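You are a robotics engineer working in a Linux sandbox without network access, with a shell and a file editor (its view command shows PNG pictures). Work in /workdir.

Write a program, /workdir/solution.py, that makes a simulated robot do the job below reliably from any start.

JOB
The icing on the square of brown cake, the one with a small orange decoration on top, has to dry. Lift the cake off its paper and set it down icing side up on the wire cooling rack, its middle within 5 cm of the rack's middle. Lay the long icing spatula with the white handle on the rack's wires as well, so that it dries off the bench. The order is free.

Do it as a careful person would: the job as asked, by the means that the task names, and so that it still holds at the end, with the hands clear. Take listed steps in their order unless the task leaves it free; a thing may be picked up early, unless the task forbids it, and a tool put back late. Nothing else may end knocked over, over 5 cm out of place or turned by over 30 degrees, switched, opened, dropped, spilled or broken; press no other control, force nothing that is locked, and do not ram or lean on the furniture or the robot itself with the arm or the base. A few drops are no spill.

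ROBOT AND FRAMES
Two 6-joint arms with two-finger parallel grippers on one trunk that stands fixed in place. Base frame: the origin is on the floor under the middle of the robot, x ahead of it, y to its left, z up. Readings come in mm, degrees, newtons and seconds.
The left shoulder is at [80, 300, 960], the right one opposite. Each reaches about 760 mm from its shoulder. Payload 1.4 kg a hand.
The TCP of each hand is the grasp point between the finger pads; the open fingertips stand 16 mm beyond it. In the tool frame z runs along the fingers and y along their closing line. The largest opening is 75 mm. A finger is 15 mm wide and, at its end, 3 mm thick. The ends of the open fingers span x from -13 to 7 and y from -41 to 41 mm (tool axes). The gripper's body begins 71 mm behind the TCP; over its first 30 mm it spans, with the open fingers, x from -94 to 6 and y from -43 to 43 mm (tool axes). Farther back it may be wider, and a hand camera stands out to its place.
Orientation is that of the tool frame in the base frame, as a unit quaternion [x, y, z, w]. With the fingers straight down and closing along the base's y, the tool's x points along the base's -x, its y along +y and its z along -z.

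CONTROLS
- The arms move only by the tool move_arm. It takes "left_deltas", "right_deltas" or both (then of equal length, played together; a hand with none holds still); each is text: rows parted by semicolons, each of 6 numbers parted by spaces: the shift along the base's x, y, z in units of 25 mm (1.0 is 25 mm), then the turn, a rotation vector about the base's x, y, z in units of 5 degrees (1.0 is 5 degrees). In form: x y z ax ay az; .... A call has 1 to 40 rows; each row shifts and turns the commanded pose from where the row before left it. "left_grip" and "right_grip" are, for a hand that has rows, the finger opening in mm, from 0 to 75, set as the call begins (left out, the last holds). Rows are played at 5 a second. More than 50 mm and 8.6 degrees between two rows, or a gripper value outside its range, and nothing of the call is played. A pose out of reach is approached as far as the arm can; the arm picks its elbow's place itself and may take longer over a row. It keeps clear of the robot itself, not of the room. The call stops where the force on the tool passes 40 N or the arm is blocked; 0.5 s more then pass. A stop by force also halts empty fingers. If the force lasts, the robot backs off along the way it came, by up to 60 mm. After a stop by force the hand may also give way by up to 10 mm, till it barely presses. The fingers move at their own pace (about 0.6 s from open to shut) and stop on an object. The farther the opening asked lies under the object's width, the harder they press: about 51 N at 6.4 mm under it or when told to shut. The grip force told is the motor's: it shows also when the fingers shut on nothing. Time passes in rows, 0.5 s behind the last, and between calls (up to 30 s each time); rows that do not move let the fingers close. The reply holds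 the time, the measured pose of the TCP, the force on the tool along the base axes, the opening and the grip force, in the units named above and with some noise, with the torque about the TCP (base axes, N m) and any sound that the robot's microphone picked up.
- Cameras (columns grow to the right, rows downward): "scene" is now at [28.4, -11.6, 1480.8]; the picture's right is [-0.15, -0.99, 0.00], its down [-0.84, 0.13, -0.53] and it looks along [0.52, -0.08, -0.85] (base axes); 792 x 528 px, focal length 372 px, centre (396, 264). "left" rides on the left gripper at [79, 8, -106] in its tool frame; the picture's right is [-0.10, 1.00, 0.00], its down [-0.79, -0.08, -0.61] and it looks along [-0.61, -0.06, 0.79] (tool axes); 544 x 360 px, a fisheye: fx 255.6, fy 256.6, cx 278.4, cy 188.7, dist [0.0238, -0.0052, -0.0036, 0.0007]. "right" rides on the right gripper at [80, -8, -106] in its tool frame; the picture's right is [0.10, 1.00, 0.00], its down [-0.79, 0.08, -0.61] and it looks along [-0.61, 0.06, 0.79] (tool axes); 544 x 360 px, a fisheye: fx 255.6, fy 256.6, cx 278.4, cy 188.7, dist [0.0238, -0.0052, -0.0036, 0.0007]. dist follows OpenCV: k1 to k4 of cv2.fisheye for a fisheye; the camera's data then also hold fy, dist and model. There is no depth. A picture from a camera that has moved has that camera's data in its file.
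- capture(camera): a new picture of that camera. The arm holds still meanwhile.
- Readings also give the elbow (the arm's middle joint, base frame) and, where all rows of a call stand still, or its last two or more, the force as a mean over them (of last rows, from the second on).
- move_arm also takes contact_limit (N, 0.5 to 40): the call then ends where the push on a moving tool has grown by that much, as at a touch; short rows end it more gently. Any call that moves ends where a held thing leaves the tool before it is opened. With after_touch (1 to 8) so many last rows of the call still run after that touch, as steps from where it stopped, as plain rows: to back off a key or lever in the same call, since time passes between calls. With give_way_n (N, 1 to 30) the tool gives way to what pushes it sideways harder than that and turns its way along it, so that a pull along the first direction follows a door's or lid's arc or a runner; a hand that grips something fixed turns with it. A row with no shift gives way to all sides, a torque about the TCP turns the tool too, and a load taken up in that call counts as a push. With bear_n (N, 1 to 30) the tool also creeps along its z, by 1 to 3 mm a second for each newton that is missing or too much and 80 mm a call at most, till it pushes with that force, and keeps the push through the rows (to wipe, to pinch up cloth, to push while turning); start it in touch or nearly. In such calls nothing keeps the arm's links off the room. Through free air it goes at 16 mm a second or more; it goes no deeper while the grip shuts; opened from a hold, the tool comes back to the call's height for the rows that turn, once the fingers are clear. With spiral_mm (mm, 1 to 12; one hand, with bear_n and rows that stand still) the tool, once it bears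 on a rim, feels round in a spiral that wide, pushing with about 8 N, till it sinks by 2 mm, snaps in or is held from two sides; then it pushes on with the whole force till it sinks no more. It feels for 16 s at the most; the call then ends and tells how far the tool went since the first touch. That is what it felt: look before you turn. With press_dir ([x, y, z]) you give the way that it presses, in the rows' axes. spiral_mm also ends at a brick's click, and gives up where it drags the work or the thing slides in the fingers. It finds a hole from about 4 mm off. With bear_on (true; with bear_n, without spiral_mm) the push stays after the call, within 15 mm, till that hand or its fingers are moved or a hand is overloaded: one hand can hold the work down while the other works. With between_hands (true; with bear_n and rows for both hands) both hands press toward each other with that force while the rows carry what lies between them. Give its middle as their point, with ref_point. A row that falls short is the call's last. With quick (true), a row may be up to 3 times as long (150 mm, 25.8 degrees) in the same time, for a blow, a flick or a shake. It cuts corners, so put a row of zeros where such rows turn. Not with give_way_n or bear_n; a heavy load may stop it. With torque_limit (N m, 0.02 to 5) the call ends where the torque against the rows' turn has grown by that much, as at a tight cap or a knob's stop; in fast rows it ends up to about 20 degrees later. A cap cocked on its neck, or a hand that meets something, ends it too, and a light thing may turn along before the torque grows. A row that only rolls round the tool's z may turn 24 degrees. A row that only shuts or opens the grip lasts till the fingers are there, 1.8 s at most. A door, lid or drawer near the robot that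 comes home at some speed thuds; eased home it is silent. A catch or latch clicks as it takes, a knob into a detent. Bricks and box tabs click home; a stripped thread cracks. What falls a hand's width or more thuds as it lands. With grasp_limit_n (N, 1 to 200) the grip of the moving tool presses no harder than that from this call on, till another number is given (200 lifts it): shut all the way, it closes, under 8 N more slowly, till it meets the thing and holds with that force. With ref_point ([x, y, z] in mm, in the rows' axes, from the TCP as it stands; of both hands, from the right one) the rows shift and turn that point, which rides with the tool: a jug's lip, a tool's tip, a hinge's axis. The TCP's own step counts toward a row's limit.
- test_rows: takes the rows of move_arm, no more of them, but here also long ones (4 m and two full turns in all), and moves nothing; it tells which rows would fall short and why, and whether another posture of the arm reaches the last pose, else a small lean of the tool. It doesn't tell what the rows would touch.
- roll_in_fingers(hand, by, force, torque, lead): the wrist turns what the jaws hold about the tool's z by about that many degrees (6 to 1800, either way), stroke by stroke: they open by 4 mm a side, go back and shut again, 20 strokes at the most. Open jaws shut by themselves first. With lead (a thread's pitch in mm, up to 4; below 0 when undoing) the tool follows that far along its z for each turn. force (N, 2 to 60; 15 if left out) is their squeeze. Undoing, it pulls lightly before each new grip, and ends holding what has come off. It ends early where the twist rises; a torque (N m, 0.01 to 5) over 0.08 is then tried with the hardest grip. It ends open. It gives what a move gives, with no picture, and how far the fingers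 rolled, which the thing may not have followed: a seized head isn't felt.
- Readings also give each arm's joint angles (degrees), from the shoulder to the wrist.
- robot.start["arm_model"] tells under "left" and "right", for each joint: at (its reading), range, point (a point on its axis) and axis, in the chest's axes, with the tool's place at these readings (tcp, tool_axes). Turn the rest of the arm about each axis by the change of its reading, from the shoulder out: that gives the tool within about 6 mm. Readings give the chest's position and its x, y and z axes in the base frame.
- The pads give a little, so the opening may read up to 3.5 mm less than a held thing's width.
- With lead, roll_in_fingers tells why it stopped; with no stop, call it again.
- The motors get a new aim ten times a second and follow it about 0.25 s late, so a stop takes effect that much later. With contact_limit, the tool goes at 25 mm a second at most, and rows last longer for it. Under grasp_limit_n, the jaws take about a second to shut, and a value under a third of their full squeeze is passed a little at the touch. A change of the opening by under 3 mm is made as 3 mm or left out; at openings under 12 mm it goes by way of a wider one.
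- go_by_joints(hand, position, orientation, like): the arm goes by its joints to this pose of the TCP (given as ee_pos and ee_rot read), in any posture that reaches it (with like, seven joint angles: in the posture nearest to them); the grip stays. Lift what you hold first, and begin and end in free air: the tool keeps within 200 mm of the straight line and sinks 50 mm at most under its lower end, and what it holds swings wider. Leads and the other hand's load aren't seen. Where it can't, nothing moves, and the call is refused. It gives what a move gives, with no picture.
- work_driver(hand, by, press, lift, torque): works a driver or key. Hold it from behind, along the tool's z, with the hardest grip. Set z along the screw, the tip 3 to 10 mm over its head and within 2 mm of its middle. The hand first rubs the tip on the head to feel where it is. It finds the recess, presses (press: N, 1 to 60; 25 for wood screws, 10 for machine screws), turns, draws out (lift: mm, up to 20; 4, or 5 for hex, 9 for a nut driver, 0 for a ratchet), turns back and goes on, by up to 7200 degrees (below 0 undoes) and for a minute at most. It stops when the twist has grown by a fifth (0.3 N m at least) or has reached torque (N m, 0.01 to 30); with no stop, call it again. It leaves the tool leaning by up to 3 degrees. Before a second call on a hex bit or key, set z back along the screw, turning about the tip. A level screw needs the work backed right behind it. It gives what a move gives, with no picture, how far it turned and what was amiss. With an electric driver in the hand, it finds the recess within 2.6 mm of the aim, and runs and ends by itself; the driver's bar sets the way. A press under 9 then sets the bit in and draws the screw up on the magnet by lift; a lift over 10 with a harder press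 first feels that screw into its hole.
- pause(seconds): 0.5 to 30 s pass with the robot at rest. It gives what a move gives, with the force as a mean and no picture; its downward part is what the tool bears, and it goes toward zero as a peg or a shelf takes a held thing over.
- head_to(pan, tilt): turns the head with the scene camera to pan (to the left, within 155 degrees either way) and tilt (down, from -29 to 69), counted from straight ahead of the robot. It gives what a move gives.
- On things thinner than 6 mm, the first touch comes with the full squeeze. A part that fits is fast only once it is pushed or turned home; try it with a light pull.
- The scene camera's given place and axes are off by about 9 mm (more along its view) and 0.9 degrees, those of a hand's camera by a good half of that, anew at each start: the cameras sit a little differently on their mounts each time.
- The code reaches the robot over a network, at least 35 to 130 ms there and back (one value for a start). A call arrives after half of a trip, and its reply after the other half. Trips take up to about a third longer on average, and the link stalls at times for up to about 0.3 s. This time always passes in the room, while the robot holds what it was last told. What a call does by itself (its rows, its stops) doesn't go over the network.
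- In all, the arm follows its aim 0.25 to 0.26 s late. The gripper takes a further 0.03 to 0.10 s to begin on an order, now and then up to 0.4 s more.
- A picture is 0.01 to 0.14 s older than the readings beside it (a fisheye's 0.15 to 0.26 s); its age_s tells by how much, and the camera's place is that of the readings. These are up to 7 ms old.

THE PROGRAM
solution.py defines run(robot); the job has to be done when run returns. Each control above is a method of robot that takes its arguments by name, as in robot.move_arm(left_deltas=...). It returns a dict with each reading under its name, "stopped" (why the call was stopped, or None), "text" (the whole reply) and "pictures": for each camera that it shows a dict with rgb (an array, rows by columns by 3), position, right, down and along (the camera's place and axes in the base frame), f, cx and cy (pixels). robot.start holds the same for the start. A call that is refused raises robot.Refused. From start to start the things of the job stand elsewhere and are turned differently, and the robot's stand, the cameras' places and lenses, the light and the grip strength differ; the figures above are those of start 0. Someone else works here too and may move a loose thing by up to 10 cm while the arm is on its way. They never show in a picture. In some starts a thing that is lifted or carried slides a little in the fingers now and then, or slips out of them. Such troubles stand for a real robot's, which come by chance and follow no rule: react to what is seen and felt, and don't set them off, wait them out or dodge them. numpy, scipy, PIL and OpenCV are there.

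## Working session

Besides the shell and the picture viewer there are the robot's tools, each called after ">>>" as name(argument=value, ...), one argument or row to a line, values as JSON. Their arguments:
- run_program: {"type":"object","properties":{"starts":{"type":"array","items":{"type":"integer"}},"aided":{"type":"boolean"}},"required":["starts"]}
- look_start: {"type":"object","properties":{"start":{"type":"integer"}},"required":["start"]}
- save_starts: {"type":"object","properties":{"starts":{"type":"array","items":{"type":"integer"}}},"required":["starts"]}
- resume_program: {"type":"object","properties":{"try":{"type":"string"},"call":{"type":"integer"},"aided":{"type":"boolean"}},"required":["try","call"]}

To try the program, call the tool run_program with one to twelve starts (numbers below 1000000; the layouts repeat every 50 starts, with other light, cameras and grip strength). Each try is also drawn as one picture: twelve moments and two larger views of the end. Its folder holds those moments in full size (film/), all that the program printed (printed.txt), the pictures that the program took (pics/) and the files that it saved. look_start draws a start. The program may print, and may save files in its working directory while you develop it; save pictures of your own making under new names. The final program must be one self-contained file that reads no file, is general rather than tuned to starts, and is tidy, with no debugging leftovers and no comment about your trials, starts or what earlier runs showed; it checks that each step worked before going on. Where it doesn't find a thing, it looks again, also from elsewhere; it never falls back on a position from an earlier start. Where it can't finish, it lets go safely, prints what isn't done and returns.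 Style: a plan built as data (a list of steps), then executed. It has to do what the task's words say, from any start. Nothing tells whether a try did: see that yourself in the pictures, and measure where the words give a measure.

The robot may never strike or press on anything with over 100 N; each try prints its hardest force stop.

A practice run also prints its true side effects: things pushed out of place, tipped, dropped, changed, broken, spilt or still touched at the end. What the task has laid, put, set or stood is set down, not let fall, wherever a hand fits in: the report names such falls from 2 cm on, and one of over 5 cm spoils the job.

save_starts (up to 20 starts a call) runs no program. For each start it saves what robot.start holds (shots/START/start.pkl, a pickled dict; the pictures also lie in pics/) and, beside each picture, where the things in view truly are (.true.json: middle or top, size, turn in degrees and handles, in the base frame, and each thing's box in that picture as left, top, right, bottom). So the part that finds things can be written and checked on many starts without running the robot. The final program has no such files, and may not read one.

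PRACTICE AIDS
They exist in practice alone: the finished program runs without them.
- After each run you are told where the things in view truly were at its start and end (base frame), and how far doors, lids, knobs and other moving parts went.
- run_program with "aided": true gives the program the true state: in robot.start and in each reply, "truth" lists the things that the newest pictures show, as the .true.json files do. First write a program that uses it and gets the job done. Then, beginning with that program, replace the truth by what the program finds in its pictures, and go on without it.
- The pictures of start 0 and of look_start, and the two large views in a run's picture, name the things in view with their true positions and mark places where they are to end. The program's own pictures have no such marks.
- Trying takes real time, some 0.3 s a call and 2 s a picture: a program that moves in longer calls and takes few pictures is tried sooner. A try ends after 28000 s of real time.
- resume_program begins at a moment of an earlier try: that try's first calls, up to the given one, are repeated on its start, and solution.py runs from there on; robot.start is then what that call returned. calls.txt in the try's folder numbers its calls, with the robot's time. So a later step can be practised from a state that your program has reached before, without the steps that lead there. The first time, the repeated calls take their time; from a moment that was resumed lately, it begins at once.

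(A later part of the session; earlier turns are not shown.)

```bash
cd /workdir && sed -n 1,420p solution.py
```

```text
"""Set the iced cake on the middle of the cooling rack and lay the spatula beside it.

The head camera finds the things and checks the results. Each hand's camera,
calibrated on its own fingers, guides the last centimetres. PLAN, at the end of
the file, lists the steps; run() executes them.
"""
from collections import namedtuple
from contextlib import suppress
from copy import copy
from itertools import product

import cv2
import numpy as np
from scipy.spatial.transform import Rotation

# The workplace and its things, in mm.
BENCH_Z = 900.0
RACK_Z = BENCH_Z + 18.0
RACK_HALF = (200.0, 130.0)
CAKE_HALF = (38.0, 33.5)
CAKE_HEIGHT = 43.0
CRUMB_HEIGHT = 33.5                  # the brown part, under the icing
DECORATION_HEIGHT = 53.0             # of its middle
DECORATION_RADII = (16.0, 16.0, 10.0)
SPATULA_HALF = (165.0, 14.0)
SPATULA_LINE = np.linspace(-165.0, 165.0, 23)
HANDLE_SPAN = (-165.0, -38.0)        # along the spatula, from the blade's heel toward its tip
SPATULA_HEIGHT = 32.0

# The spatula lies on its blade or, after a fall, on its back or on either side. A lie gives the handle's
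# half width, the heights of its outline at the rear and front, those of the blade at the heel and tip,
# how far beside the handle the blade stands on edge, the height of a good grip, and where it is highest.
Lie = namedtuple("Lie", "half rear front heel tip aside grip summit")
SPATULA_LIES = [Lie(13.0, 12.0, 23.0, 0.0, 13.0, 0.0, 22.5, -54.0),
                Lie(13.0, 11.0, 11.0, 29.0, 29.0, 0.0, 18.0, 10.0),
                Lie(9.2, 23.0, 23.0, 14.0, 14.0, 21.0, 22.5, -54.0),
                Lie(9.2, 23.0, 23.0, 14.0, 14.0, -21.0, 22.5, -54.0)]

# The hands, in mm and newtons.
OPEN = 75.0
CAMERA_IN_TOOL = np.array([80.0, 0.0, -106.0])
CAMERA_CLEARANCE = 18.0              # from the camera's middle to what lies under it
FINGERTIP_DROP = 17.5                # how far the fingertips reach under the grip's point
SPATULA_BALANCE = -54.0              # along the spatula, where it is held
FINGER_ROOM = 35.0                   # that a finger takes up beside the handle's middle
TRAVEL_Z = BENCH_Z + 150.0           # an empty hand passes over everything at this height
HOVER = 30.0                         # carrying height over the rack
MOST_DRAW = 34.0                     # how far the cake may be drawn into reach, with its paper


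# ---------------------------------------------------------------- geometry

UP = np.array([0.0, 0.0, 1.0])
FINGERS_DOWN = np.diag([-1.0, 1.0, -1.0])


def heading(yaw):
    """Level unit vector at a yaw in degrees."""
    return np.array([np.cos(np.radians(yaw)), np.sin(np.radians(yaw)), 0.0])


def bearing(vector):
    return np.degrees(np.arctan2(vector[1], vector[0]))


def wrap(angle, period=360.0):
    return (angle + period / 2) % period - period / 2


def turn(rotvec):
    """Rotation matrix of a rotation vector in degrees."""
    return cv2.Rodrigues(np.radians(np.asarray(rotvec, float)))[0]


def turn_between(start, end):
    """Rotation vector in degrees that takes one orientation to another."""
    return Rotation.from_matrix(end @ start.T).as_rotvec(degrees=True)


def tool_axes(yaw, pitch):
    """Fingers lean by pitch from straight down toward yaw and close on a level line."""
    return turn([0, 0, yaw]) @ turn([0, -pitch, 0]) @ FINGERS_DOWN


def at_height(point, z):
    return np.array([point[0], point[1], z], float)


class Failed(Exception):
    """A step did not have the result that it should."""


class Slipped(Failed):
    """A held thing has left the fingers."""


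def require(condition, otherwise):
    if not condition:
        raise Failed(otherwise)


# -------------------------------------------------------------------- arms

class Arm:
    """One arm: its kinematics, and straight moves that make up for joint friction.

    Its joints are swing, shoulder, elbow, and the wrist's pitch, yaw and roll.
    """

    SHOULDER_OFFSET, UPPER_ARM, FOREARM, WRIST = 20.0, 264.0, 252.3, 74.0
    TCP_FROM_WRIST = np.array([44.0, 0.0, 166.5])
    STRAIGHT_ELBOW = 13.8
    LOW = np.array([-140.0, -86.0, 22.0, -86.0, -86.0, -116.0])      # the elbow always stays a little bent
    HIGH = np.array([140.0, 116.0, 170.0, 86.0, 86.0, 116.0])
    SPARE = np.array([4.0, 4.0, 9.0, 4.0, 4.0, 4.0])                 # what a plan keeps off these limits
    FRICTION_LAG = np.array([0.17, 0.62, 0.5, 0.36, 0.28, 0.24])     # how far a joint trails its aim
    DROOP = np.array([0.0, 0.25, 0.27, 0.55, 0.0, 0.0])              # per newton that the hand carries

    def __init__(self, robot, side):
        self.robot, self.side = robot, side
        self.outward = 1 if side == "left" else -1
        self.shoulder = np.array([60.0, 300.0 * self.outward, 960.0])
        self.read(robot.start)
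        self.aim = self.inverse(self.pos, self.rot)
        self.lag, self.load = self.FRICTION_LAG.copy(), 0.0

    def read(self, reply):
        self.pos = np.array(reply[self.side + "_ee_pos"])
        self.rot = Rotation.from_quat(reply[self.side + "_ee_rot"]).as_matrix()
        self.posture = list(reply[self.side + "_joint angles"])
        self.width = reply[self.side + "_grip_width"]

    def forward(self, joints):
        plane = turn(joints[0] * UP)
        leans = np.cumsum(joints[1:4]) - [0, self.STRAIGHT_ELBOW, 0]
        links = [turn([0, lean, 0]) @ UP for lean in leans]
        wrist = np.dot([self.UPPER_ARM, self.FOREARM, self.WRIST], links) + [self.SHOULDER_OFFSET, 0, 0]
        rot = plane @ Rotation.from_euler("YXZ", [leans[2] - 180, *joints[4:]], degrees=True).as_matrix() @ FINGERS_DOWN
        return self.shoulder + plane @ wrist + rot @ self.TCP_FROM_WRIST, rot

    def inverse(self, pos, rot):
        """Joint angles for a pose; only the elbow is kept to its limit."""
        wrist = pos - rot @ self.TCP_FROM_WRIST - self.shoulder
        plane = turn(bearing(wrist) * UP)
        pitch, yaw, roll = Rotation.from_matrix(plane.T @ rot @ FINGERS_DOWN).as_euler("YXZ", degrees=True)
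        out, _, up = wrist @ plane + self.WRIST * turn([0, pitch, 0]) @ UP - [self.SHOULDER_OFFSET, 0, 0]
        a, b = self.UPPER_ARM, self.FOREARM
        bend = np.degrees(np.arccos(np.clip((out ** 2 + up ** 2 - a ** 2 - b ** 2) / (2 * a * b), -1, 1)))
        bend = max(bend, self.LOW[2] - self.STRAIGHT_ELBOW)
        shoulder = bearing([up, out]) - bearing(b * heading(bend) + [a, 0, 0])
        elbow = bend + self.STRAIGHT_ELBOW
        return np.array([bearing(wrist), shoulder, elbow, pitch + 180 - shoulder - elbow, yaw, roll])

    def reaches(self, pos, rot):
        joints = self.inverse(pos, rot)
        return np.all((self.LOW + self.SPARE < joints) & (joints < self.HIGH - self.SPARE))

    def pace(self, joints, step):
        """Degrees that each joint may turn in a row.

        If a nearly straight elbow turns fast, the hand strays from its readings by centimetres.
        """
        pace = np.full(6, 0.4 * step)
        pace[2] = min(pace[2], (joints[2] - self.STRAIGHT_ELBOW) ** 2 / 700)
        return pace

    def move(self, pos, rot, step=25.0, **options):
        """Go along a straight line, `step` mm to a row."""
        shift, swing = pos - self.pos, turn_between(self.rot, rot)
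        count = int(max(np.linalg.norm(shift), 6 * np.linalg.norm(swing)) / step) + 1
        self.follow([self.inverse(self.pos + part * shift, turn(part * swing) @ self.rot)
                     for part in np.arange(1, count + 1) / count], step, **options)

    def travel(self, pos, rot, **options):
        """Go by the joints' shortest way, which never leaves the arm's reach."""
        self.follow([self.inverse(pos, rot)], 11.0, **options)

    def follow(self, postures, step, **options):
        """Pass through these joint angles, each joint's aim leading it by its lag."""
        joints, droop = self.inverse(self.pos, self.rot), self.load * self.DROOP
        lead, aims = np.clip(self.aim + droop - joints, -self.lag, self.lag), []
        for ahead in np.clip(postures, self.LOW, self.HIGH):
            change, rows = ahead - joints, None
            moving = np.clip(np.abs(change) / (0.2 * self.FRICTION_LAG), 0, 1) ** 2
            lead = lead + moving * (np.sign(change) * self.lag - lead)
            while rows != 1:
                rows = int(np.max(np.abs(ahead - joints) / self.pace(joints, step))) + 1
                joints = joints + (ahead - joints) / rows
                aims.append(joints + lead - droop)
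        self.play(aims, **options)
        swing_short = np.sign(change[0]) * (joints - self.inverse(self.pos, self.rot))[0]
        self.lag[0] = np.clip(self.lag[0] + 0.4 * moving[0] * swing_short, 0.04, 0.5)

    def settle(self, pos, rot, step=15.0, within=4.0, **options):
        """Move, then correct until the readings show the hand there."""
        self.move(pos, rot, step, **options)
        trim = np.zeros(3)
        for _ in range(4):
            if np.linalg.norm(pos - self.pos) < within:
                break
            trim += np.clip(0.4 * (pos - self.pos), -3, 3)
            self.move(pos + trim, rot, 5.0)
        require(np.linalg.norm(pos - self.pos) < 15, f"the {self.side} hand does not get to its place")

    def relax(self):
        """Aim at where the arm is, so that it neither carries nor presses."""
        self.load = 0.0
        self.play([self.inverse(self.pos, self.rot)])

    def grip(self, opening, **options):
        """Set the fingers and wait until they stand still."""
        self.play([], still=3, grip=opening, **options)
        for _ in range(5):
            before = self.width
            self.play([])
            if abs(self.width - before) < 0.6:
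                break

    def play(self, aims, still=1, grip=None, **options):
        """Send joint aims as rows of tool motion, and keep track of the aim that is left."""
        poses = [self.forward(self.aim)]
        for aim in aims:
            (start, axes), (end, end_axes) = poses[-1], self.forward(aim)
            swing = turn_between(axes, end_axes)
            count = int(max(np.linalg.norm(end - start) / 45, np.linalg.norm(swing) / 8)) + 1
            poses += [(start + part * (end - start), turn(part * swing) @ axes)
                      for part in np.arange(1, count + 1) / count]
        poses += poses[-1:] * still
        rows = [np.r_[(b[0] - a[0]) / 25, turn_between(a[1], b[1]) / 5] for a, b in zip(poses, poses[1:])]
        if grip is not None:
            options[self.side + "_grip"] = grip
        for first in range(0, len(rows), 40):
            options[self.side + "_deltas"] = "; ".join(" ".join(f"{v:.4f}" for v in row)
                                                       for row in rows[first:first + 40])
            reply = self.robot.move_arm(**options)
            self.read(reply)
            if reply["stopped"]:
                self.aim = self.inverse(self.pos, self.rot)
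                raise (Slipped if "left the tool" in reply["stopped"] else Failed)(reply["stopped"])
        self.aim = aims[-1] if aims else self.aim

    def above(self, pos, rot, height):
        """The place straight above a pose, or back from there as far as the arm's reach demands."""
        places = [pos + height * UP + back * heading(bearing(way))
                  for way in (rot[:, 0], self.shoulder - pos) for back in range(0, 100, 2)]
        return next((place for place in places if self.reaches(place, rot)), places[0])

    def rise(self, height, step):
        self.move(self.above(self.pos, self.rot, height), self.rot, step)

    def park(self):
        """Go aside, out of the head camera's view, and end with an aim that is known exactly."""
        pos, rot = np.array([240.0, 460.0 * self.outward, TRAVEL_Z]), tool_axes(35 * self.outward, 15)
        if np.linalg.norm(self.pos - pos) < 10:
            return
        self.load = 0.0
        if self.pos[2] < TRAVEL_Z - 25:
            self.rise(TRAVEL_Z - self.pos[2], 25.0)
        self.travel(pos, rot, grip=OPEN)
        self.read(self.robot.go_by_joints(hand=self.side, position=pos.tolist(), like=self.posture,
                                          orientation=Rotation.from_matrix(rot).as_quat().tolist()))
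        self.aim = self.inverse(pos, rot)


# ----------------------------------------------------------------- cameras

class View:
    """A picture together with the camera's place and lens."""

    def __init__(self, picture):
        self.rgb = picture["rgb"].astype(np.float32)
        self.position = np.array(picture["position"], float)
        self.axes = np.array([picture["right"], picture["down"], picture["along"]], float)
        self.focal = np.array([picture["f"], picture.get("fy", picture["f"])])
        self.centre = np.array([picture["cx"], picture["cy"]]) - 0.5
        self.dist = picture["dist"] if picture.get("model") == "fisheye" else None

    def project(self, points):
        local = (np.asarray(points) - self.position) @ self.axes.T
        radius = np.maximum(np.hypot(local[..., 0], local[..., 1]), 1e-9)
        if self.dist is None:
            scale = 1 / np.maximum(local[..., 2], 1.0)
        else:
            angle = np.arctan2(radius, local[..., 2])
            scale = angle * np.polyval([*self.dist[::-1], 1.0], angle ** 2) / radius
        return self.centre + self.focal * local[..., :2] * scale[..., None]


def sample(image, pixels):
    """Interpolated values of an image at (column, row) places; zero outside it."""
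    flat = np.asarray(pixels, np.float32).reshape(-1, pixels.shape[-2], 2)
    values = cv2.remap(image, flat, None, cv2.INTER_LINEAR)
    return values.reshape(pixels.shape[:-1] + image.shape[2:])


def ramp(values, zero, one):
    return np.clip((values - zero) / (one - zero), 0, 1).astype(np.float32)


# ------------------------------------------- finding things from the head

Place = namedtuple("Place", "pos yaw score roll", defaults=[1.0, 0.0])


def outside(place, half, points):
    """How far points lie outside a thing's rectangle; below zero if they are inside."""
    excess = np.abs((points - place.pos) @ turn(place.yaw * UP))[..., :2] - half
    return np.linalg.norm(np.maximum(excess, 0), axis=-1) + np.minimum(excess.max(axis=-1), 0)


def along(place, distances):
    """Points on a thing's long axis."""
    return place.pos + np.multiply.outer(distances, heading(place.yaw))


def apart(a, b):
    return np.hypot(a[0] - b[0], a[1] - b[1])


def top_view(view, image, centre, radii, cell, z):
    """An image as seen from above on the level z; rows run along x, columns along y."""
    x, y = np.meshgrid(*(centre[i] + cell * np.arange(-radii[i], radii[i] + 1) for i in (0, 1)), indexing="ij")
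    return sample(image, view.project(np.dstack([x, y, np.full_like(x, z)])))


def closed(image, size):
    """An image with its dark gaps under `size` pixels filled."""
    return cv2.morphologyEx(image, cv2.MORPH_CLOSE, np.ones((size, size)))


def opened(image, size):
    """An image without its bright lines under `size` pixels."""
    return -closed(-image, size)


class Overview:
    """A head-camera picture, searched with flat templates of the three things.

    A template is a list of layers (colour map, height, patches); a patch
    (x0, x1, y0, y1, weight) adds the map's weighted mean over that rectangle.
    """

    WORKSPACE = (np.array([650.0, 0.0, BENCH_Z]), (310.0, 600.0))       # its middle and half size

    def __init__(self, view):
        self.view = view
        red, blue = view.rgb[..., 0], view.rgb[..., 2]
        grey = (blue + 2) / (red + 8)
        bench = top_view(view, np.dstack([red, grey]), self.WORKSPACE[0], (30, 30), 10.0, BENCH_Z)
        wooden = (bench[..., 1] < 0.33) & (bench[..., 0] > 60)
        light = np.median(bench[..., 0][wooden]) if wooden.any() else 200.0
        level = red / light
        self.pale = ramp(grey, 0.35, 0.55) * ramp(level, 0.6, 0.85)
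        self.dark = ramp(level, 0.6, 0.42)
        self.steel = opened(self.dark * ramp(grey, 0.15, 0.3), 5)
        self.crumb = closed(ramp(level, 0.85, 0.65) * ramp(grey, 0.35, 0.22), 3)
        self.orange = ramp(level, 0.7, 0.95) * ramp(blue / (closed(blue, 21) + 1), 0.85, 0.65) * closed(self.pale, 21)
        glint = (blue - opened(blue, 5)) / light
        wire = ramp(closed(glint, 7), 0.08, 0.2)
        self.wire_not_wood = wire - (1 - wire) * ramp(grey, 0.45, 0.3)
        self.glint = ramp(glint, 0.05, 0.3)

    def match(self, layers, centre, span, cell, yaws):
        """Best place of a template within `span` of a centre, among some yaws."""
        size = max(np.hypot(x, y) for layer in layers for p in layer[2] for x in p[:2] for y in p[2:4])
        half, reach = int(size / cell) + 2, np.divide(span, cell).astype(int)
        x, y = np.mgrid[-half:half + 1, -half:half + 1].astype(np.float32) * cell
        maps = [top_view(self.view, image, centre, half + reach, cell, centre[2] + z) for image, z, _ in layers]
        best = Place(centre, 0.0, -np.inf)
        for yaw in yaws:
            cos, sin, _ = heading(yaw).astype(np.float32)
            u, v = cos * x + sin * y, cos * y - sin * x
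            score = 0
            for seen, (_, _, patches) in zip(maps, layers):
                kernel = 0
                for x0, x1, y0, y1, weight in patches:
                    depth = np.minimum(np.minimum(u - x0, x1 - u), np.minimum(v - y0, y1 - v))
                    patch = ramp(depth, -cell / 2, cell / 2)
                    kernel = kernel + patch * np.float32(weight / patch.sum())
                score = score + cv2.matchTemplate(seen, kernel, cv2.TM_CCORR)
            if score.max() > best.score:
                offset = np.unravel_index(score.argmax(), score.shape) - reach
                best = Place(centre + cell * np.r_[offset, 0], wrap(yaw), float(score.max()))
        return best

    def refine(self, layers, place):
        return self.match(layers, place.pos, (10, 10), 1.5, place.yaw + np.arange(-5, 5.5))

    def search(self, layers, yaws, rack=None):
        """Search the workspace; what is seen over the rack stands on the rack's level."""
        place = self.match(layers, *self.WORKSPACE, 4.0, yaws)
        eye = self.view.position
        raised = eye + (place.pos - eye) * (RACK_Z - eye[2]) / (BENCH_Z - eye[2])
        if rack and outside(rack, RACK_HALF, raised) < 0:
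            place = place._replace(pos=raised)
        return self.refine(layers, place)

    def rack(self):
        (a, b), z = RACK_HALF, RACK_Z - BENCH_Z
        layers = [(self.wire_not_wood, z, [(-a, a, -b, b, 0.5), *frame(a, b, 0, 20, -0.25)]),
                  (self.glint, z, frame(a, b, -5, 1, 0.25))]
        place = self.search(layers, range(0, 180, 4))
        return place._replace(pos=at_height(place.pos, RACK_Z))

    def spatula(self, rack, lie):
        """A blade on edge is a mere dark line, and so counts for less."""
        image, half, weight = (self.dark, 3, 0.28) if lie.aside else (self.steel, SPATULA_HALF[1] - 2, 0.4)
        ends = [(x, x + 15, -9, 9, -0.05) for x in (HANDLE_SPAN[0] - 22, HANDLE_SPAN[1] + 10)]
        layers = [(opened(self.pale, 5), (lie.rear + lie.front) / 2 - 3, bar(HANDLE_SPAN, 0, lie.half - 2, 0.6) + ends),
                  (image, (lie.heel + lie.tip) / 2, bar((0, SPATULA_HALF[0]), lie.aside, half, weight))]
        return self.search(layers, range(0, 360, 4), rack)

    def cake(self, rack):
        a, b = CAKE_HALF
        layers = [(self.pale, CAKE_HEIGHT, frame(a, b, -14, 0, 0.5) + frame(a, b, 3, 11, -0.15)),
                  (self.orange, DECORATION_HEIGHT, [(-10, 10, -10, 10, 0.3)]),
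                  (self.crumb, 0.75 * CRUMB_HEIGHT, frame(a, b, -4, 4, 0.3)),
                  (self.crumb, 0.25 * CRUMB_HEIGHT, frame(a, b, -4, 4, 0.3) + [(-10, 10, -10, 10, -0.3)])]
        return self.search(layers, range(0, 180, 6), rack)
```

```bash
cd /workdir && sed -n 420,830p solution.py
```

```text
def bar(span, y, half, weight):
    """A patch along the x axis, set off against one on either side."""
    return [(*span, y - half, y + half, weight),
            (*span, y + 19, y + 34, -weight / 2), (*span, y - 34, y - 19, -weight / 2)]


def frame(a, b, inner, outer, weight):
    """Four patches along a rectangle's sides, from `inner` to `outer` mm outside it."""
    return [(a + inner, a + outer, -b, b, weight / 4), (-a - outer, -a - inner, -b, b, weight / 4),
            (-a, a, b + inner, b + outer, weight / 4), (-a, a, -b - outer, -b - inner, weight / 4)]


class Head:
    """The head camera, whose mounting error is learnt from what the hands measure."""

    GAZES = [(0, 46), (-20, 52), (20, 52), (0, 62), (0, 34)]
    AS_GIVEN = np.zeros(6), np.diag(np.square([6.0, 6.0, 9.0, 0.7, 0.7, 0.7]))     # the error and its covariance

    def __init__(self, robot):
        self.robot, self.gaze = robot, None
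        self.mount, self.cov = self.AS_GIVEN

    def view(self, picture, mount):
        view = View(picture)
        view.position += mount[:3] @ view.axes
        view.axes = turn(mount[3:]) @ view.axes
        return view

    def overview(self, gaze=GAZES[0]):
        if gaze != self.gaze:
            self.robot.head_to(pan=gaze[0], tilt=gaze[1])
            self.gaze = gaze
        self.picture = self.robot.capture(camera="scene")["pictures"]["scene"]
        return Overview(self.view(self.picture, self.mount))

    def learn(self, seen, measured):
        """Take in that a point which the head put at `seen` is at `measured` for a hand.

        If that contradicts what was learnt before, neither is trusted.
        """
        measured = at_height(measured, seen[2])
        now = self.view(self.picture, self.mount)
        slopes = np.array([self.view(self.picture, self.mount + nudge).project(measured) - now.project(measured)
                           for nudge in 0.1 * np.eye(6)]).T / 0.1
        surprise = now.project(seen) - now.project(measured)
        weight = np.linalg.inv(slopes @ self.cov @ slopes.T + 2.0 ** 2 * np.eye(2))
        if surprise @ weight @ surprise < 3.3 ** 2:
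            gain = self.cov @ slopes.T @ weight
            self.mount, self.cov = self.mount + gain @ surprise, self.cov - gain @ slopes @ self.cov
        else:
            self.mount, self.cov = self.AS_GIVEN


# --------------------------------------- fitting outlines in hand pictures

# How the colour changes across an edge, from inside a thing to outside it.
BRIGHTER = (0.6, 0.6, 0.2)
LESS_BROWN = (0.2, 0.6, 0.8)
LESS_ORANGE = (-0.7, 0.6, 0.6)
LESS_PALE = (0.2, -0.2, -1.0)
ANY_CHANGE = (0.0, 0.0, 0.0)

Edge = namedtuple("Edge", "start end inside change slack")     # slack: mm it may lie off the model


class Outline:
    """Points along model edges, as they appear in a picture."""

    def __init__(self, edges, to_pixels, spacing=3.0):
        rows = []
        for number, edge in enumerate(edges):
            start, end = np.array(edge.start, float), np.array(edge.end, float)
            length = np.linalg.norm(end - start)
            count = max(1, round(length / spacing))
            rows += [(start + (end - start) * (i + 0.5) / count, (end - start) / length, number, *edge[2:])
                     for i in range(count)]
        self.points, tangents, numbers, inside, self.change, self.slack = map(np.array, zip(*rows))
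        order = np.arange(len(rows))
        neighbours = (numbers == numbers[:, None]) & (np.abs(order - order[:, None]) <= 2)
        self.smooth = neighbours / neighbours.sum(axis=0)
        self.pixels = to_pixels(self.points)
        normals = (to_pixels(self.points + tangents) - self.pixels) @ [[0, 1], [-1, 0]]
        lengths = np.linalg.norm(normals, axis=1) + 1e-9
        normals, self.weights = normals / lengths[:, None], np.minimum(lengths / np.median(lengths), 1)
        self.votes = self.weights / (0.5 + self.slack) / np.bincount(numbers)[numbers] ** 0.8
        self.normals = normals * np.sign(np.sum(normals * (self.pixels - to_pixels(inside)), axis=1))[:, None]

    def contrast(self, image, shifts, gap):
        """Expected colour change across each point, for each shift of the points."""
        outer, inner = (sample(image, self.pixels + shifts + s * gap * self.normals) for s in (1, -1))
        rise = np.where(self.change.any(axis=1), np.sum((outer - inner) * self.change, axis=-1),
                        0.7 * np.linalg.norm(outer - inner, axis=-1))
        return rise / (30 + 0.25 * (outer + inner).mean(axis=-1))

    def score(self, image, shifts=0.0, gap=2.0):
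        found = np.tanh(2 * self.contrast(image, shifts, gap) @ self.smooth)
        return np.average(found, axis=-1, weights=self.votes)

    def best_shift(self, image, span):
        steps = np.arange(-span, span + 1, 2.0)
        shifts = np.stack(np.meshgrid(steps, steps), axis=-1).reshape(-1, 1, 2)
        return shifts[self.score(cv2.GaussianBlur(image, (0, 0), 2), shifts, 4.0).argmax(), 0]

    def offsets(self, image, reach):
        """How far outward the picture's edge lies from each point, and how clear it is."""
        steps = np.arange(-reach, reach + 0.1, 0.25)
        contrast = self.contrast(image, steps[:, None, None] * self.normals, 1.25) @ self.smooth
        best = (contrast * np.exp(-0.5 * (steps / reach) ** 2)[:, None]).argmax(axis=0)
        return steps[best], ramp(contrast[best, np.arange(len(best))], 0.08, 0.3)


class Estimate:
    """Pose parameters with their covariance, improved by fitting edges in pictures."""

    def __init__(self, mean, spread):
        self.mean, self.cov = np.array(mean, float), np.diag(np.square(spread))
        self.share = 0.8                 # of the outline, found in the last picture
        self.score = 0.0                 # the contrast along it, summed over all pictures

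    def loosen(self, spread):
        self.cov = self.cov + np.diag(np.square(spread))

    def fit(self, image, edges, project, span, shifts, needed):
        """Update from one picture if the `needed` share of the outline is found in it.

        edges(params) lists the model's visible edges; project(params, points) draws them.
        The search covers `span` pixels, and starts from each of the position's `shifts`.
        """
        starts = [self.mean + np.pad(shift, (0, len(self.mean) - 3)) for shift in shifts]
        fits = [self.refine(start, image, edges, project, span) for start in starts]
        score, self.share, mean, cov = max(fits, key=lambda fit: fit[0])
        self.score += score
        if self.share >= needed:
            self.mean, self.cov = mean, cov
        return self.share >= needed

    def refine(self, params, image, edges, project, span):
        """Return the score, share found, parameters and covariance of the fit nearest to `params`."""
        prior = np.linalg.inv(self.cov)
        for reach in (None, 9, 7, 5, 4, 3, 3):
            outline = Outline(edges(params), lambda points: project(params, points))
            if reach is None:
                offsets = outline.normals @ outline.best_shift(image, span)
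                clear, noise = 1.0, 1.0
            else:
                offsets, clear = outline.offsets(image, reach)
                noise = 0.15 * reach + 1.3 * outline.slack
            moved = [project(params + nudge, outline.points) for nudge in 0.1 * np.eye(len(params))]
            slopes = np.sum((np.array(moved) - outline.pixels) * outline.normals, axis=2).T / 0.1
            step, misfit = np.zeros(len(params)), 0.0
            for _ in range(5):
                weights = outline.weights * clear / (noise ** 2 + misfit ** 2) / 3
                information = prior + slopes.T @ (slopes * weights[:, None])
                step = np.linalg.solve(information, slopes.T @ (weights * offsets) + prior @ (self.mean - params))
                misfit = offsets - slopes @ step
            params = params + step
        shown = np.all((outline.pixels > 3) & (outline.pixels < np.array(image.shape[1::-1]) - 4), axis=1)
        found = shown * clear * (np.abs(misfit) < 1.5 * noise)
        share = outline.votes @ found / max(outline.votes @ shown, 0.2 * outline.votes.sum())
        return outline.score(image), share, params, np.linalg.inv(information)


FINGER_INNER = [(7, 0, 16), (-6, 0, 15), (-40, 0, -35)]
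FINGER_OUTER = [(7, 0, 16), (7, 2.5, 16), (7, 7.3, -11), (7, 17.4, -35)]


def finger_edges(opening):
    """Outline of the fingers in the tool frame, as the hand's camera sees them."""
    edges = []
    for sign in (1, -1):
        def placed(point):
            return np.array([point[0], sign * (point[1] + opening / 2), point[2]])
        for line in (FINGER_INNER, FINGER_OUTER):
            edges += [Edge(placed(a), placed(b), placed((3, 2, -15)), BRIGHTER, 0.2) for a, b in zip(line, line[1:])]
    return edges


def cake_edges(eye, foot_slack):
    """Outline of the cake, in its own frame, as seen from `eye`."""
    a, b = CAKE_HALF
    corners = np.array([(a, b, 0), (-a, b, 0), (-a, -b, 0), (a, -b, 0)])
    facing = [eye[1] > b, eye[0] < -a, eye[1] < -b, eye[0] > a]
    top, crumb, middle = CAKE_HEIGHT * UP, CRUMB_HEIGHT * UP, CAKE_HEIGHT / 2 * UP
    edges = []
    for i in range(4):
        start, end = corners[i], corners[(i + 1) % 4]
        if facing[i]:
            edges.append(Edge(start, end, middle, LESS_BROWN, foot_slack))
            edges.append(Edge(start + crumb, end + crumb, start, LESS_BROWN, 2.0))
        if facing[i] != (eye[2] > CAKE_HEIGHT):
            edges.append(Edge(start + top, end + top, middle, ANY_CHANGE, 0.8))
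        if facing[i] != facing[i - 1]:
            edges.append(Edge(start, start + crumb, middle, LESS_BROWN, 0.5))
    centre, radii = DECORATION_HEIGHT * UP, np.array(DECORATION_RADII)
    sight = (centre - eye) / radii
    side = heading(bearing(sight) - 90)
    rise = np.cross(side, sight / np.linalg.norm(sight))
    arc = [centre + radii * (np.cos(t) * side + np.sin(t) * rise) for t in np.radians(np.arange(-30, 211, 30))]
    return edges + [Edge(p, q, centre, LESS_ORANGE, 4.0) for p, q in zip(arc, arc[1:])]


def spatula_edges(eye, lie):
    """Outline of the spatula, in its own frame, as seen from an `eye` above it."""
    (rear, front), (length, half) = HANDLE_SPAN, SPATULA_HALF
    heel, tip = np.array([0, lie.aside, lie.heel]), np.array([length, lie.aside, lie.tip])
    handle, blade = ((rear + front) / 2, 0, (lie.rear + lie.front) / 2), (heel + tip) / 2
    butt, top, end = 3 if eye[0] < rear else lie.rear + 2, lie.front + 4, lie.half - 4
    edges = [Edge((rear, -end, butt), (rear, end, butt), handle, LESS_PALE, 2.0),
             Edge((front, -end, top), (front, end, top), handle, LESS_PALE, 1.0)]
    edges += [Edge((rear, y, lie.rear), (front, y, lie.front), handle, LESS_PALE, 1.2) for y in (lie.half, -lie.half)]
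    if lie.aside:                                # of a blade on edge, only the cranked neck shows
        neck = np.array([front / 2, 0, lie.heel])
        return edges + [Edge(corner, heel + half * UP, (neck + heel) / 2, BRIGHTER, 1.5)
                        for corner in (neck + half * UP, heel - half * UP)]
    line, across = np.linspace(heel, tip, 12)[1:-1], half * heading(90)
    if eye[0] < front:                           # the handle hides the nearer part of the blade
        slopes = (line[:-2, 2] - eye[2]) / (line[:-2, 0] - eye[0])
        line = line[np.sum(slopes < (top - eye[2]) / (front - eye[0])):]
    spines = [(line[0], line[-1], 0.4)]
    if eye[0] > 0:                               # the neck faces the eye
        spines.append((np.array([front / 2, 0, lie.front - 2.5]), heel, 1.2))
    edges += [Edge(a + side, b + side, a, BRIGHTER, slack) for a, b, slack in spines for side in (across, -across)]
    return edges + [Edge(tip - across / 2, tip + across / 2, blade, BRIGHTER, 1.0)]


class Hand(Arm):
    """An arm with the camera on its gripper."""

    mount_shift = None

    def view(self):
        """A new picture, its camera placed in the tool frame by where the fingers appear."""
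        view = View(self.robot.capture(camera=self.side)["pictures"][self.side])
        view.position, view.axes = (view.position - self.pos) @ self.rot, view.axes @ self.rot
        if self.mount_shift is None:
            shift = Estimate(np.zeros(3), [5.0, 5.0, 5.0])
            found = shift.fit(view.rgb, lambda _: finger_edges(self.width),
                              lambda by, points: view.project(points + by),
                              span=26, shifts=np.outer([-14, -7, 0, 7, 14], view.axes[2]), needed=0.65)
            require(found, f"the {self.side} camera does not show the fingers")
            self.mount_shift = shift.mean
        view.position = view.position - self.mount_shift
        return view


# A grip in a thing's own frame: the fingers point toward yaw and stop `back` mm short of `at`.
# With a roll, the hand leans sideways about the thing's long axis.
Grip = namedtuple("Grip", "at yaw pitch back roll", defaults=[0.0])


class Sighting(Estimate):
    """Where a thing is for one hand.

    The parameters are its position, its lean and yaw, and the turn by which the
    tool's true axes differ from the arm's readings. edges(eye, variant) is its outline.
    """

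    DRIFT = np.array([1.5, 1.5, 1.5, 0.1, 0.1, 0.3, 0.4, 0.4, 0.4])

    def __init__(self, hand, place, edges=None, variant=None, lean=0.3):
        super().__init__([*place.pos, place.roll, 0, place.yaw, 0, 0, 0], [20, 20, 10, lean, lean, 3, 2, 3, 2])
        self.hand, self.level, self.edges, self.variant = hand, place.pos[2], edges, variant

    @staticmethod
    def axes(params):
        return turn([0, 0, params[5]]) @ turn([params[3], params[4], 0])

    @property
    def place(self):
        return Place(at_height(self.mean, self.level), self.mean[5])

    def moved_to(self, place):
        moved = copy(self)
        moved.mean = np.r_[place.pos + (self.mean[2] - self.level) * UP, place.roll, 0, place.yaw, self.mean[6:]]
        moved.level = place.pos[2]
        return moved

    def look(self, view, span, enough):
        """Fit the thing in the hand's picture, within `span` pixels of where it is expected.

        The share `enough` of its outline has to be found, or less if little of it showed before.
        """
        hand = self.hand

        def project(params, points):
            return view.project((points @ self.axes(params).T + params[:3] - hand.pos) @ hand.rot @ turn(params[6:]))

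        def sight(params):
            return params[:3] - hand.pos - hand.rot @ turn(params[6:]) @ view.position

        def edges(params):
            return self.edges(-sight(params) @ self.axes(params), self.variant)

        self.loosen(self.DRIFT)
        deeper, aside = 0.06 * sight(self.mean), span / 3 * hand.rot[:, 1]
        shifts = [np.zeros(3), deeper, -deeper, aside, -aside]
        return self.fit(view.rgb, edges, project, span, shifts, min(max(0.7 * self.share, 0.5), enough))

    def tool_pose(self, grip, back=0.0, up=0.0):
        """The readings at which the hand truly has this grip, or stands off from it."""
        axes = self.axes(self.mean)
        pos = self.mean[:3] + axes @ (grip.at - (grip.back + back) * heading(grip.yaw)) + up * UP
        return pos, axes @ turn([grip.roll, 0, 0]) @ tool_axes(grip.yaw, grip.pitch) @ turn(self.mean[6:]).T

    def reaches(self, grip, back=0.0, up=0.0):
        return self.hand.reaches(*self.tool_pose(grip, back, up))

    def shortfall(self, grip, back=0.0, up=0.0):
        """How much farther back the hand has to stay to be within the arm's reach."""
        return next((more for more in range(120) if self.reaches(grip, back + more, up)), np.inf)


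# --------------------------------------------------------------- the steps

Score = namedtuple("Score", "fallen enough sure")         # what has fallen may lean, and match less well
Way = namedtuple("Way", "cost sighting grip route")       # route: the places that a thing passes, to its last
Fingers = namedtuple("Fingers", "open shut squeeze least most")     # least, most: their width on a good hold


class Job:
    """The robot's parts, and where the head last saw the things (None: not found)."""

    SCORES = {"rack": Score(0.35, 0.35, 0.45), "cake": Score(0.6, 0.72, 0.8), "spatula": Score(0.55, 0.6, 0.7)}

    def __init__(self, robot):
        self.head = Head(robot)
        self.hands = [Hand(robot, "left"), Hand(robot, "right")]
        self.places = dict.fromkeys(self.SCORES)
        self.draw_left = MOST_DRAW
        self.handled, self.not_set_down = set(), set()       # names of things
        self.held_at = {}                                    # the hand's yaw when each thing last left it

    def lies(self):
        """How the spatula may lie by now."""
        return SPATULA_LIES if "spatula" in self.handled else SPATULA_LIES[:1]

    def find(self, name, overview):
        if name == "rack":
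            return overview.rack()
        if name == "cake":
            return overview.cake(self.places["rack"])
        return max((overview.spatula(self.places["rack"], lie) for lie in self.lies()), key=lambda place: place.score)

    def survey(self):
        """Clear the view and look for everything afresh, from one gaze after another until all is seen clearly."""
        self.places = dict.fromkeys(self.SCORES)
        for hand in self.hands:
            hand.park()
        to_beat = {name: scores.fallen if name in self.not_set_down else scores.enough
                   for name, scores in self.SCORES.items()}
        for gaze in self.head.GAZES:
            overview = self.head.overview(gaze)
            for name in to_beat:
                place = self.find(name, overview)
                if place.score > to_beat[name]:
                    self.places[name], to_beat[name] = place, place.score
            to_beat = {name: score for name, score in to_beat.items() if score < self.SCORES[name].sure}
            if not to_beat:
                break

    def glance(self, *names):
        """Look once, past the working arm. Return the things that are seen clearly, or dimly where they were."""
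        overview, seen = self.head.overview(), {}
        for name in names:
            place, before = self.find(name, overview), self.places[name]
            if place.score > self.SCORES[name].sure:
                seen[name] = self.places[name] = place
            elif before and apart(place.pos, before.pos) < 5:
                seen[name] = before
        return seen

    def floor(self, points, margin):
        """The height of what lies under some points, or within a margin beside them."""
        rack, spatula = self.places["rack"], self.places["spatula"]
        if spatula and outside(spatula, SPATULA_HALF, points).min() < margin + 5:
            return spatula.pos[2] + SPATULA_HEIGHT
        return RACK_Z if outside(rack, RACK_HALF, points).min() < margin else BENCH_Z

    def cake_is_placed(self):
        rack, cake = self.places["rack"], self.places["cake"]
        return bool(rack and cake and apart(rack.pos, cake.pos) < 42)

    def spatula_is_placed(self):
        rack, cake, spatula = (self.places[name] for name in ("rack", "cake", "spatula"))
        return bool(rack and spatula and np.all(spatula_margins(spatula, rack, cake) > (-15, 10, -110, 0, -np.inf)))


def spatula_margins(spatula, rack, cake):
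    """How far its butt, heel and tip lie within the rack's rim, and it and the fingers on it from the cake."""
    within = -outside(rack, RACK_HALF, along(spatula, [-SPATULA_HALF[0], 0.0, SPATULA_HALF[0]]))
    if cake is None:
        return np.r_[within, np.inf, np.inf]
    line = np.r_[SPATULA_BALANCE, SPATULA_LINE]
    away = outside(cake, CAKE_HALF, along(spatula, line))
    return np.r_[within, away.min() - SPATULA_HALF[1], away[0] - FINGER_ROOM]


class Transfer:
    """The steps that moving the cake and moving the spatula have in common.

    A subclass gives the thing's NAME and WEIGHT, the rivals() as to how it lies, the VIEWS (back, up)
    from which to measure it, how the FINGERS treat it, and the ways() to move it.
    """

    def __init__(self, job):
        self.job = job
        self.hand = self.sighting = self.grip = self.route = None
        self.holding = False
```

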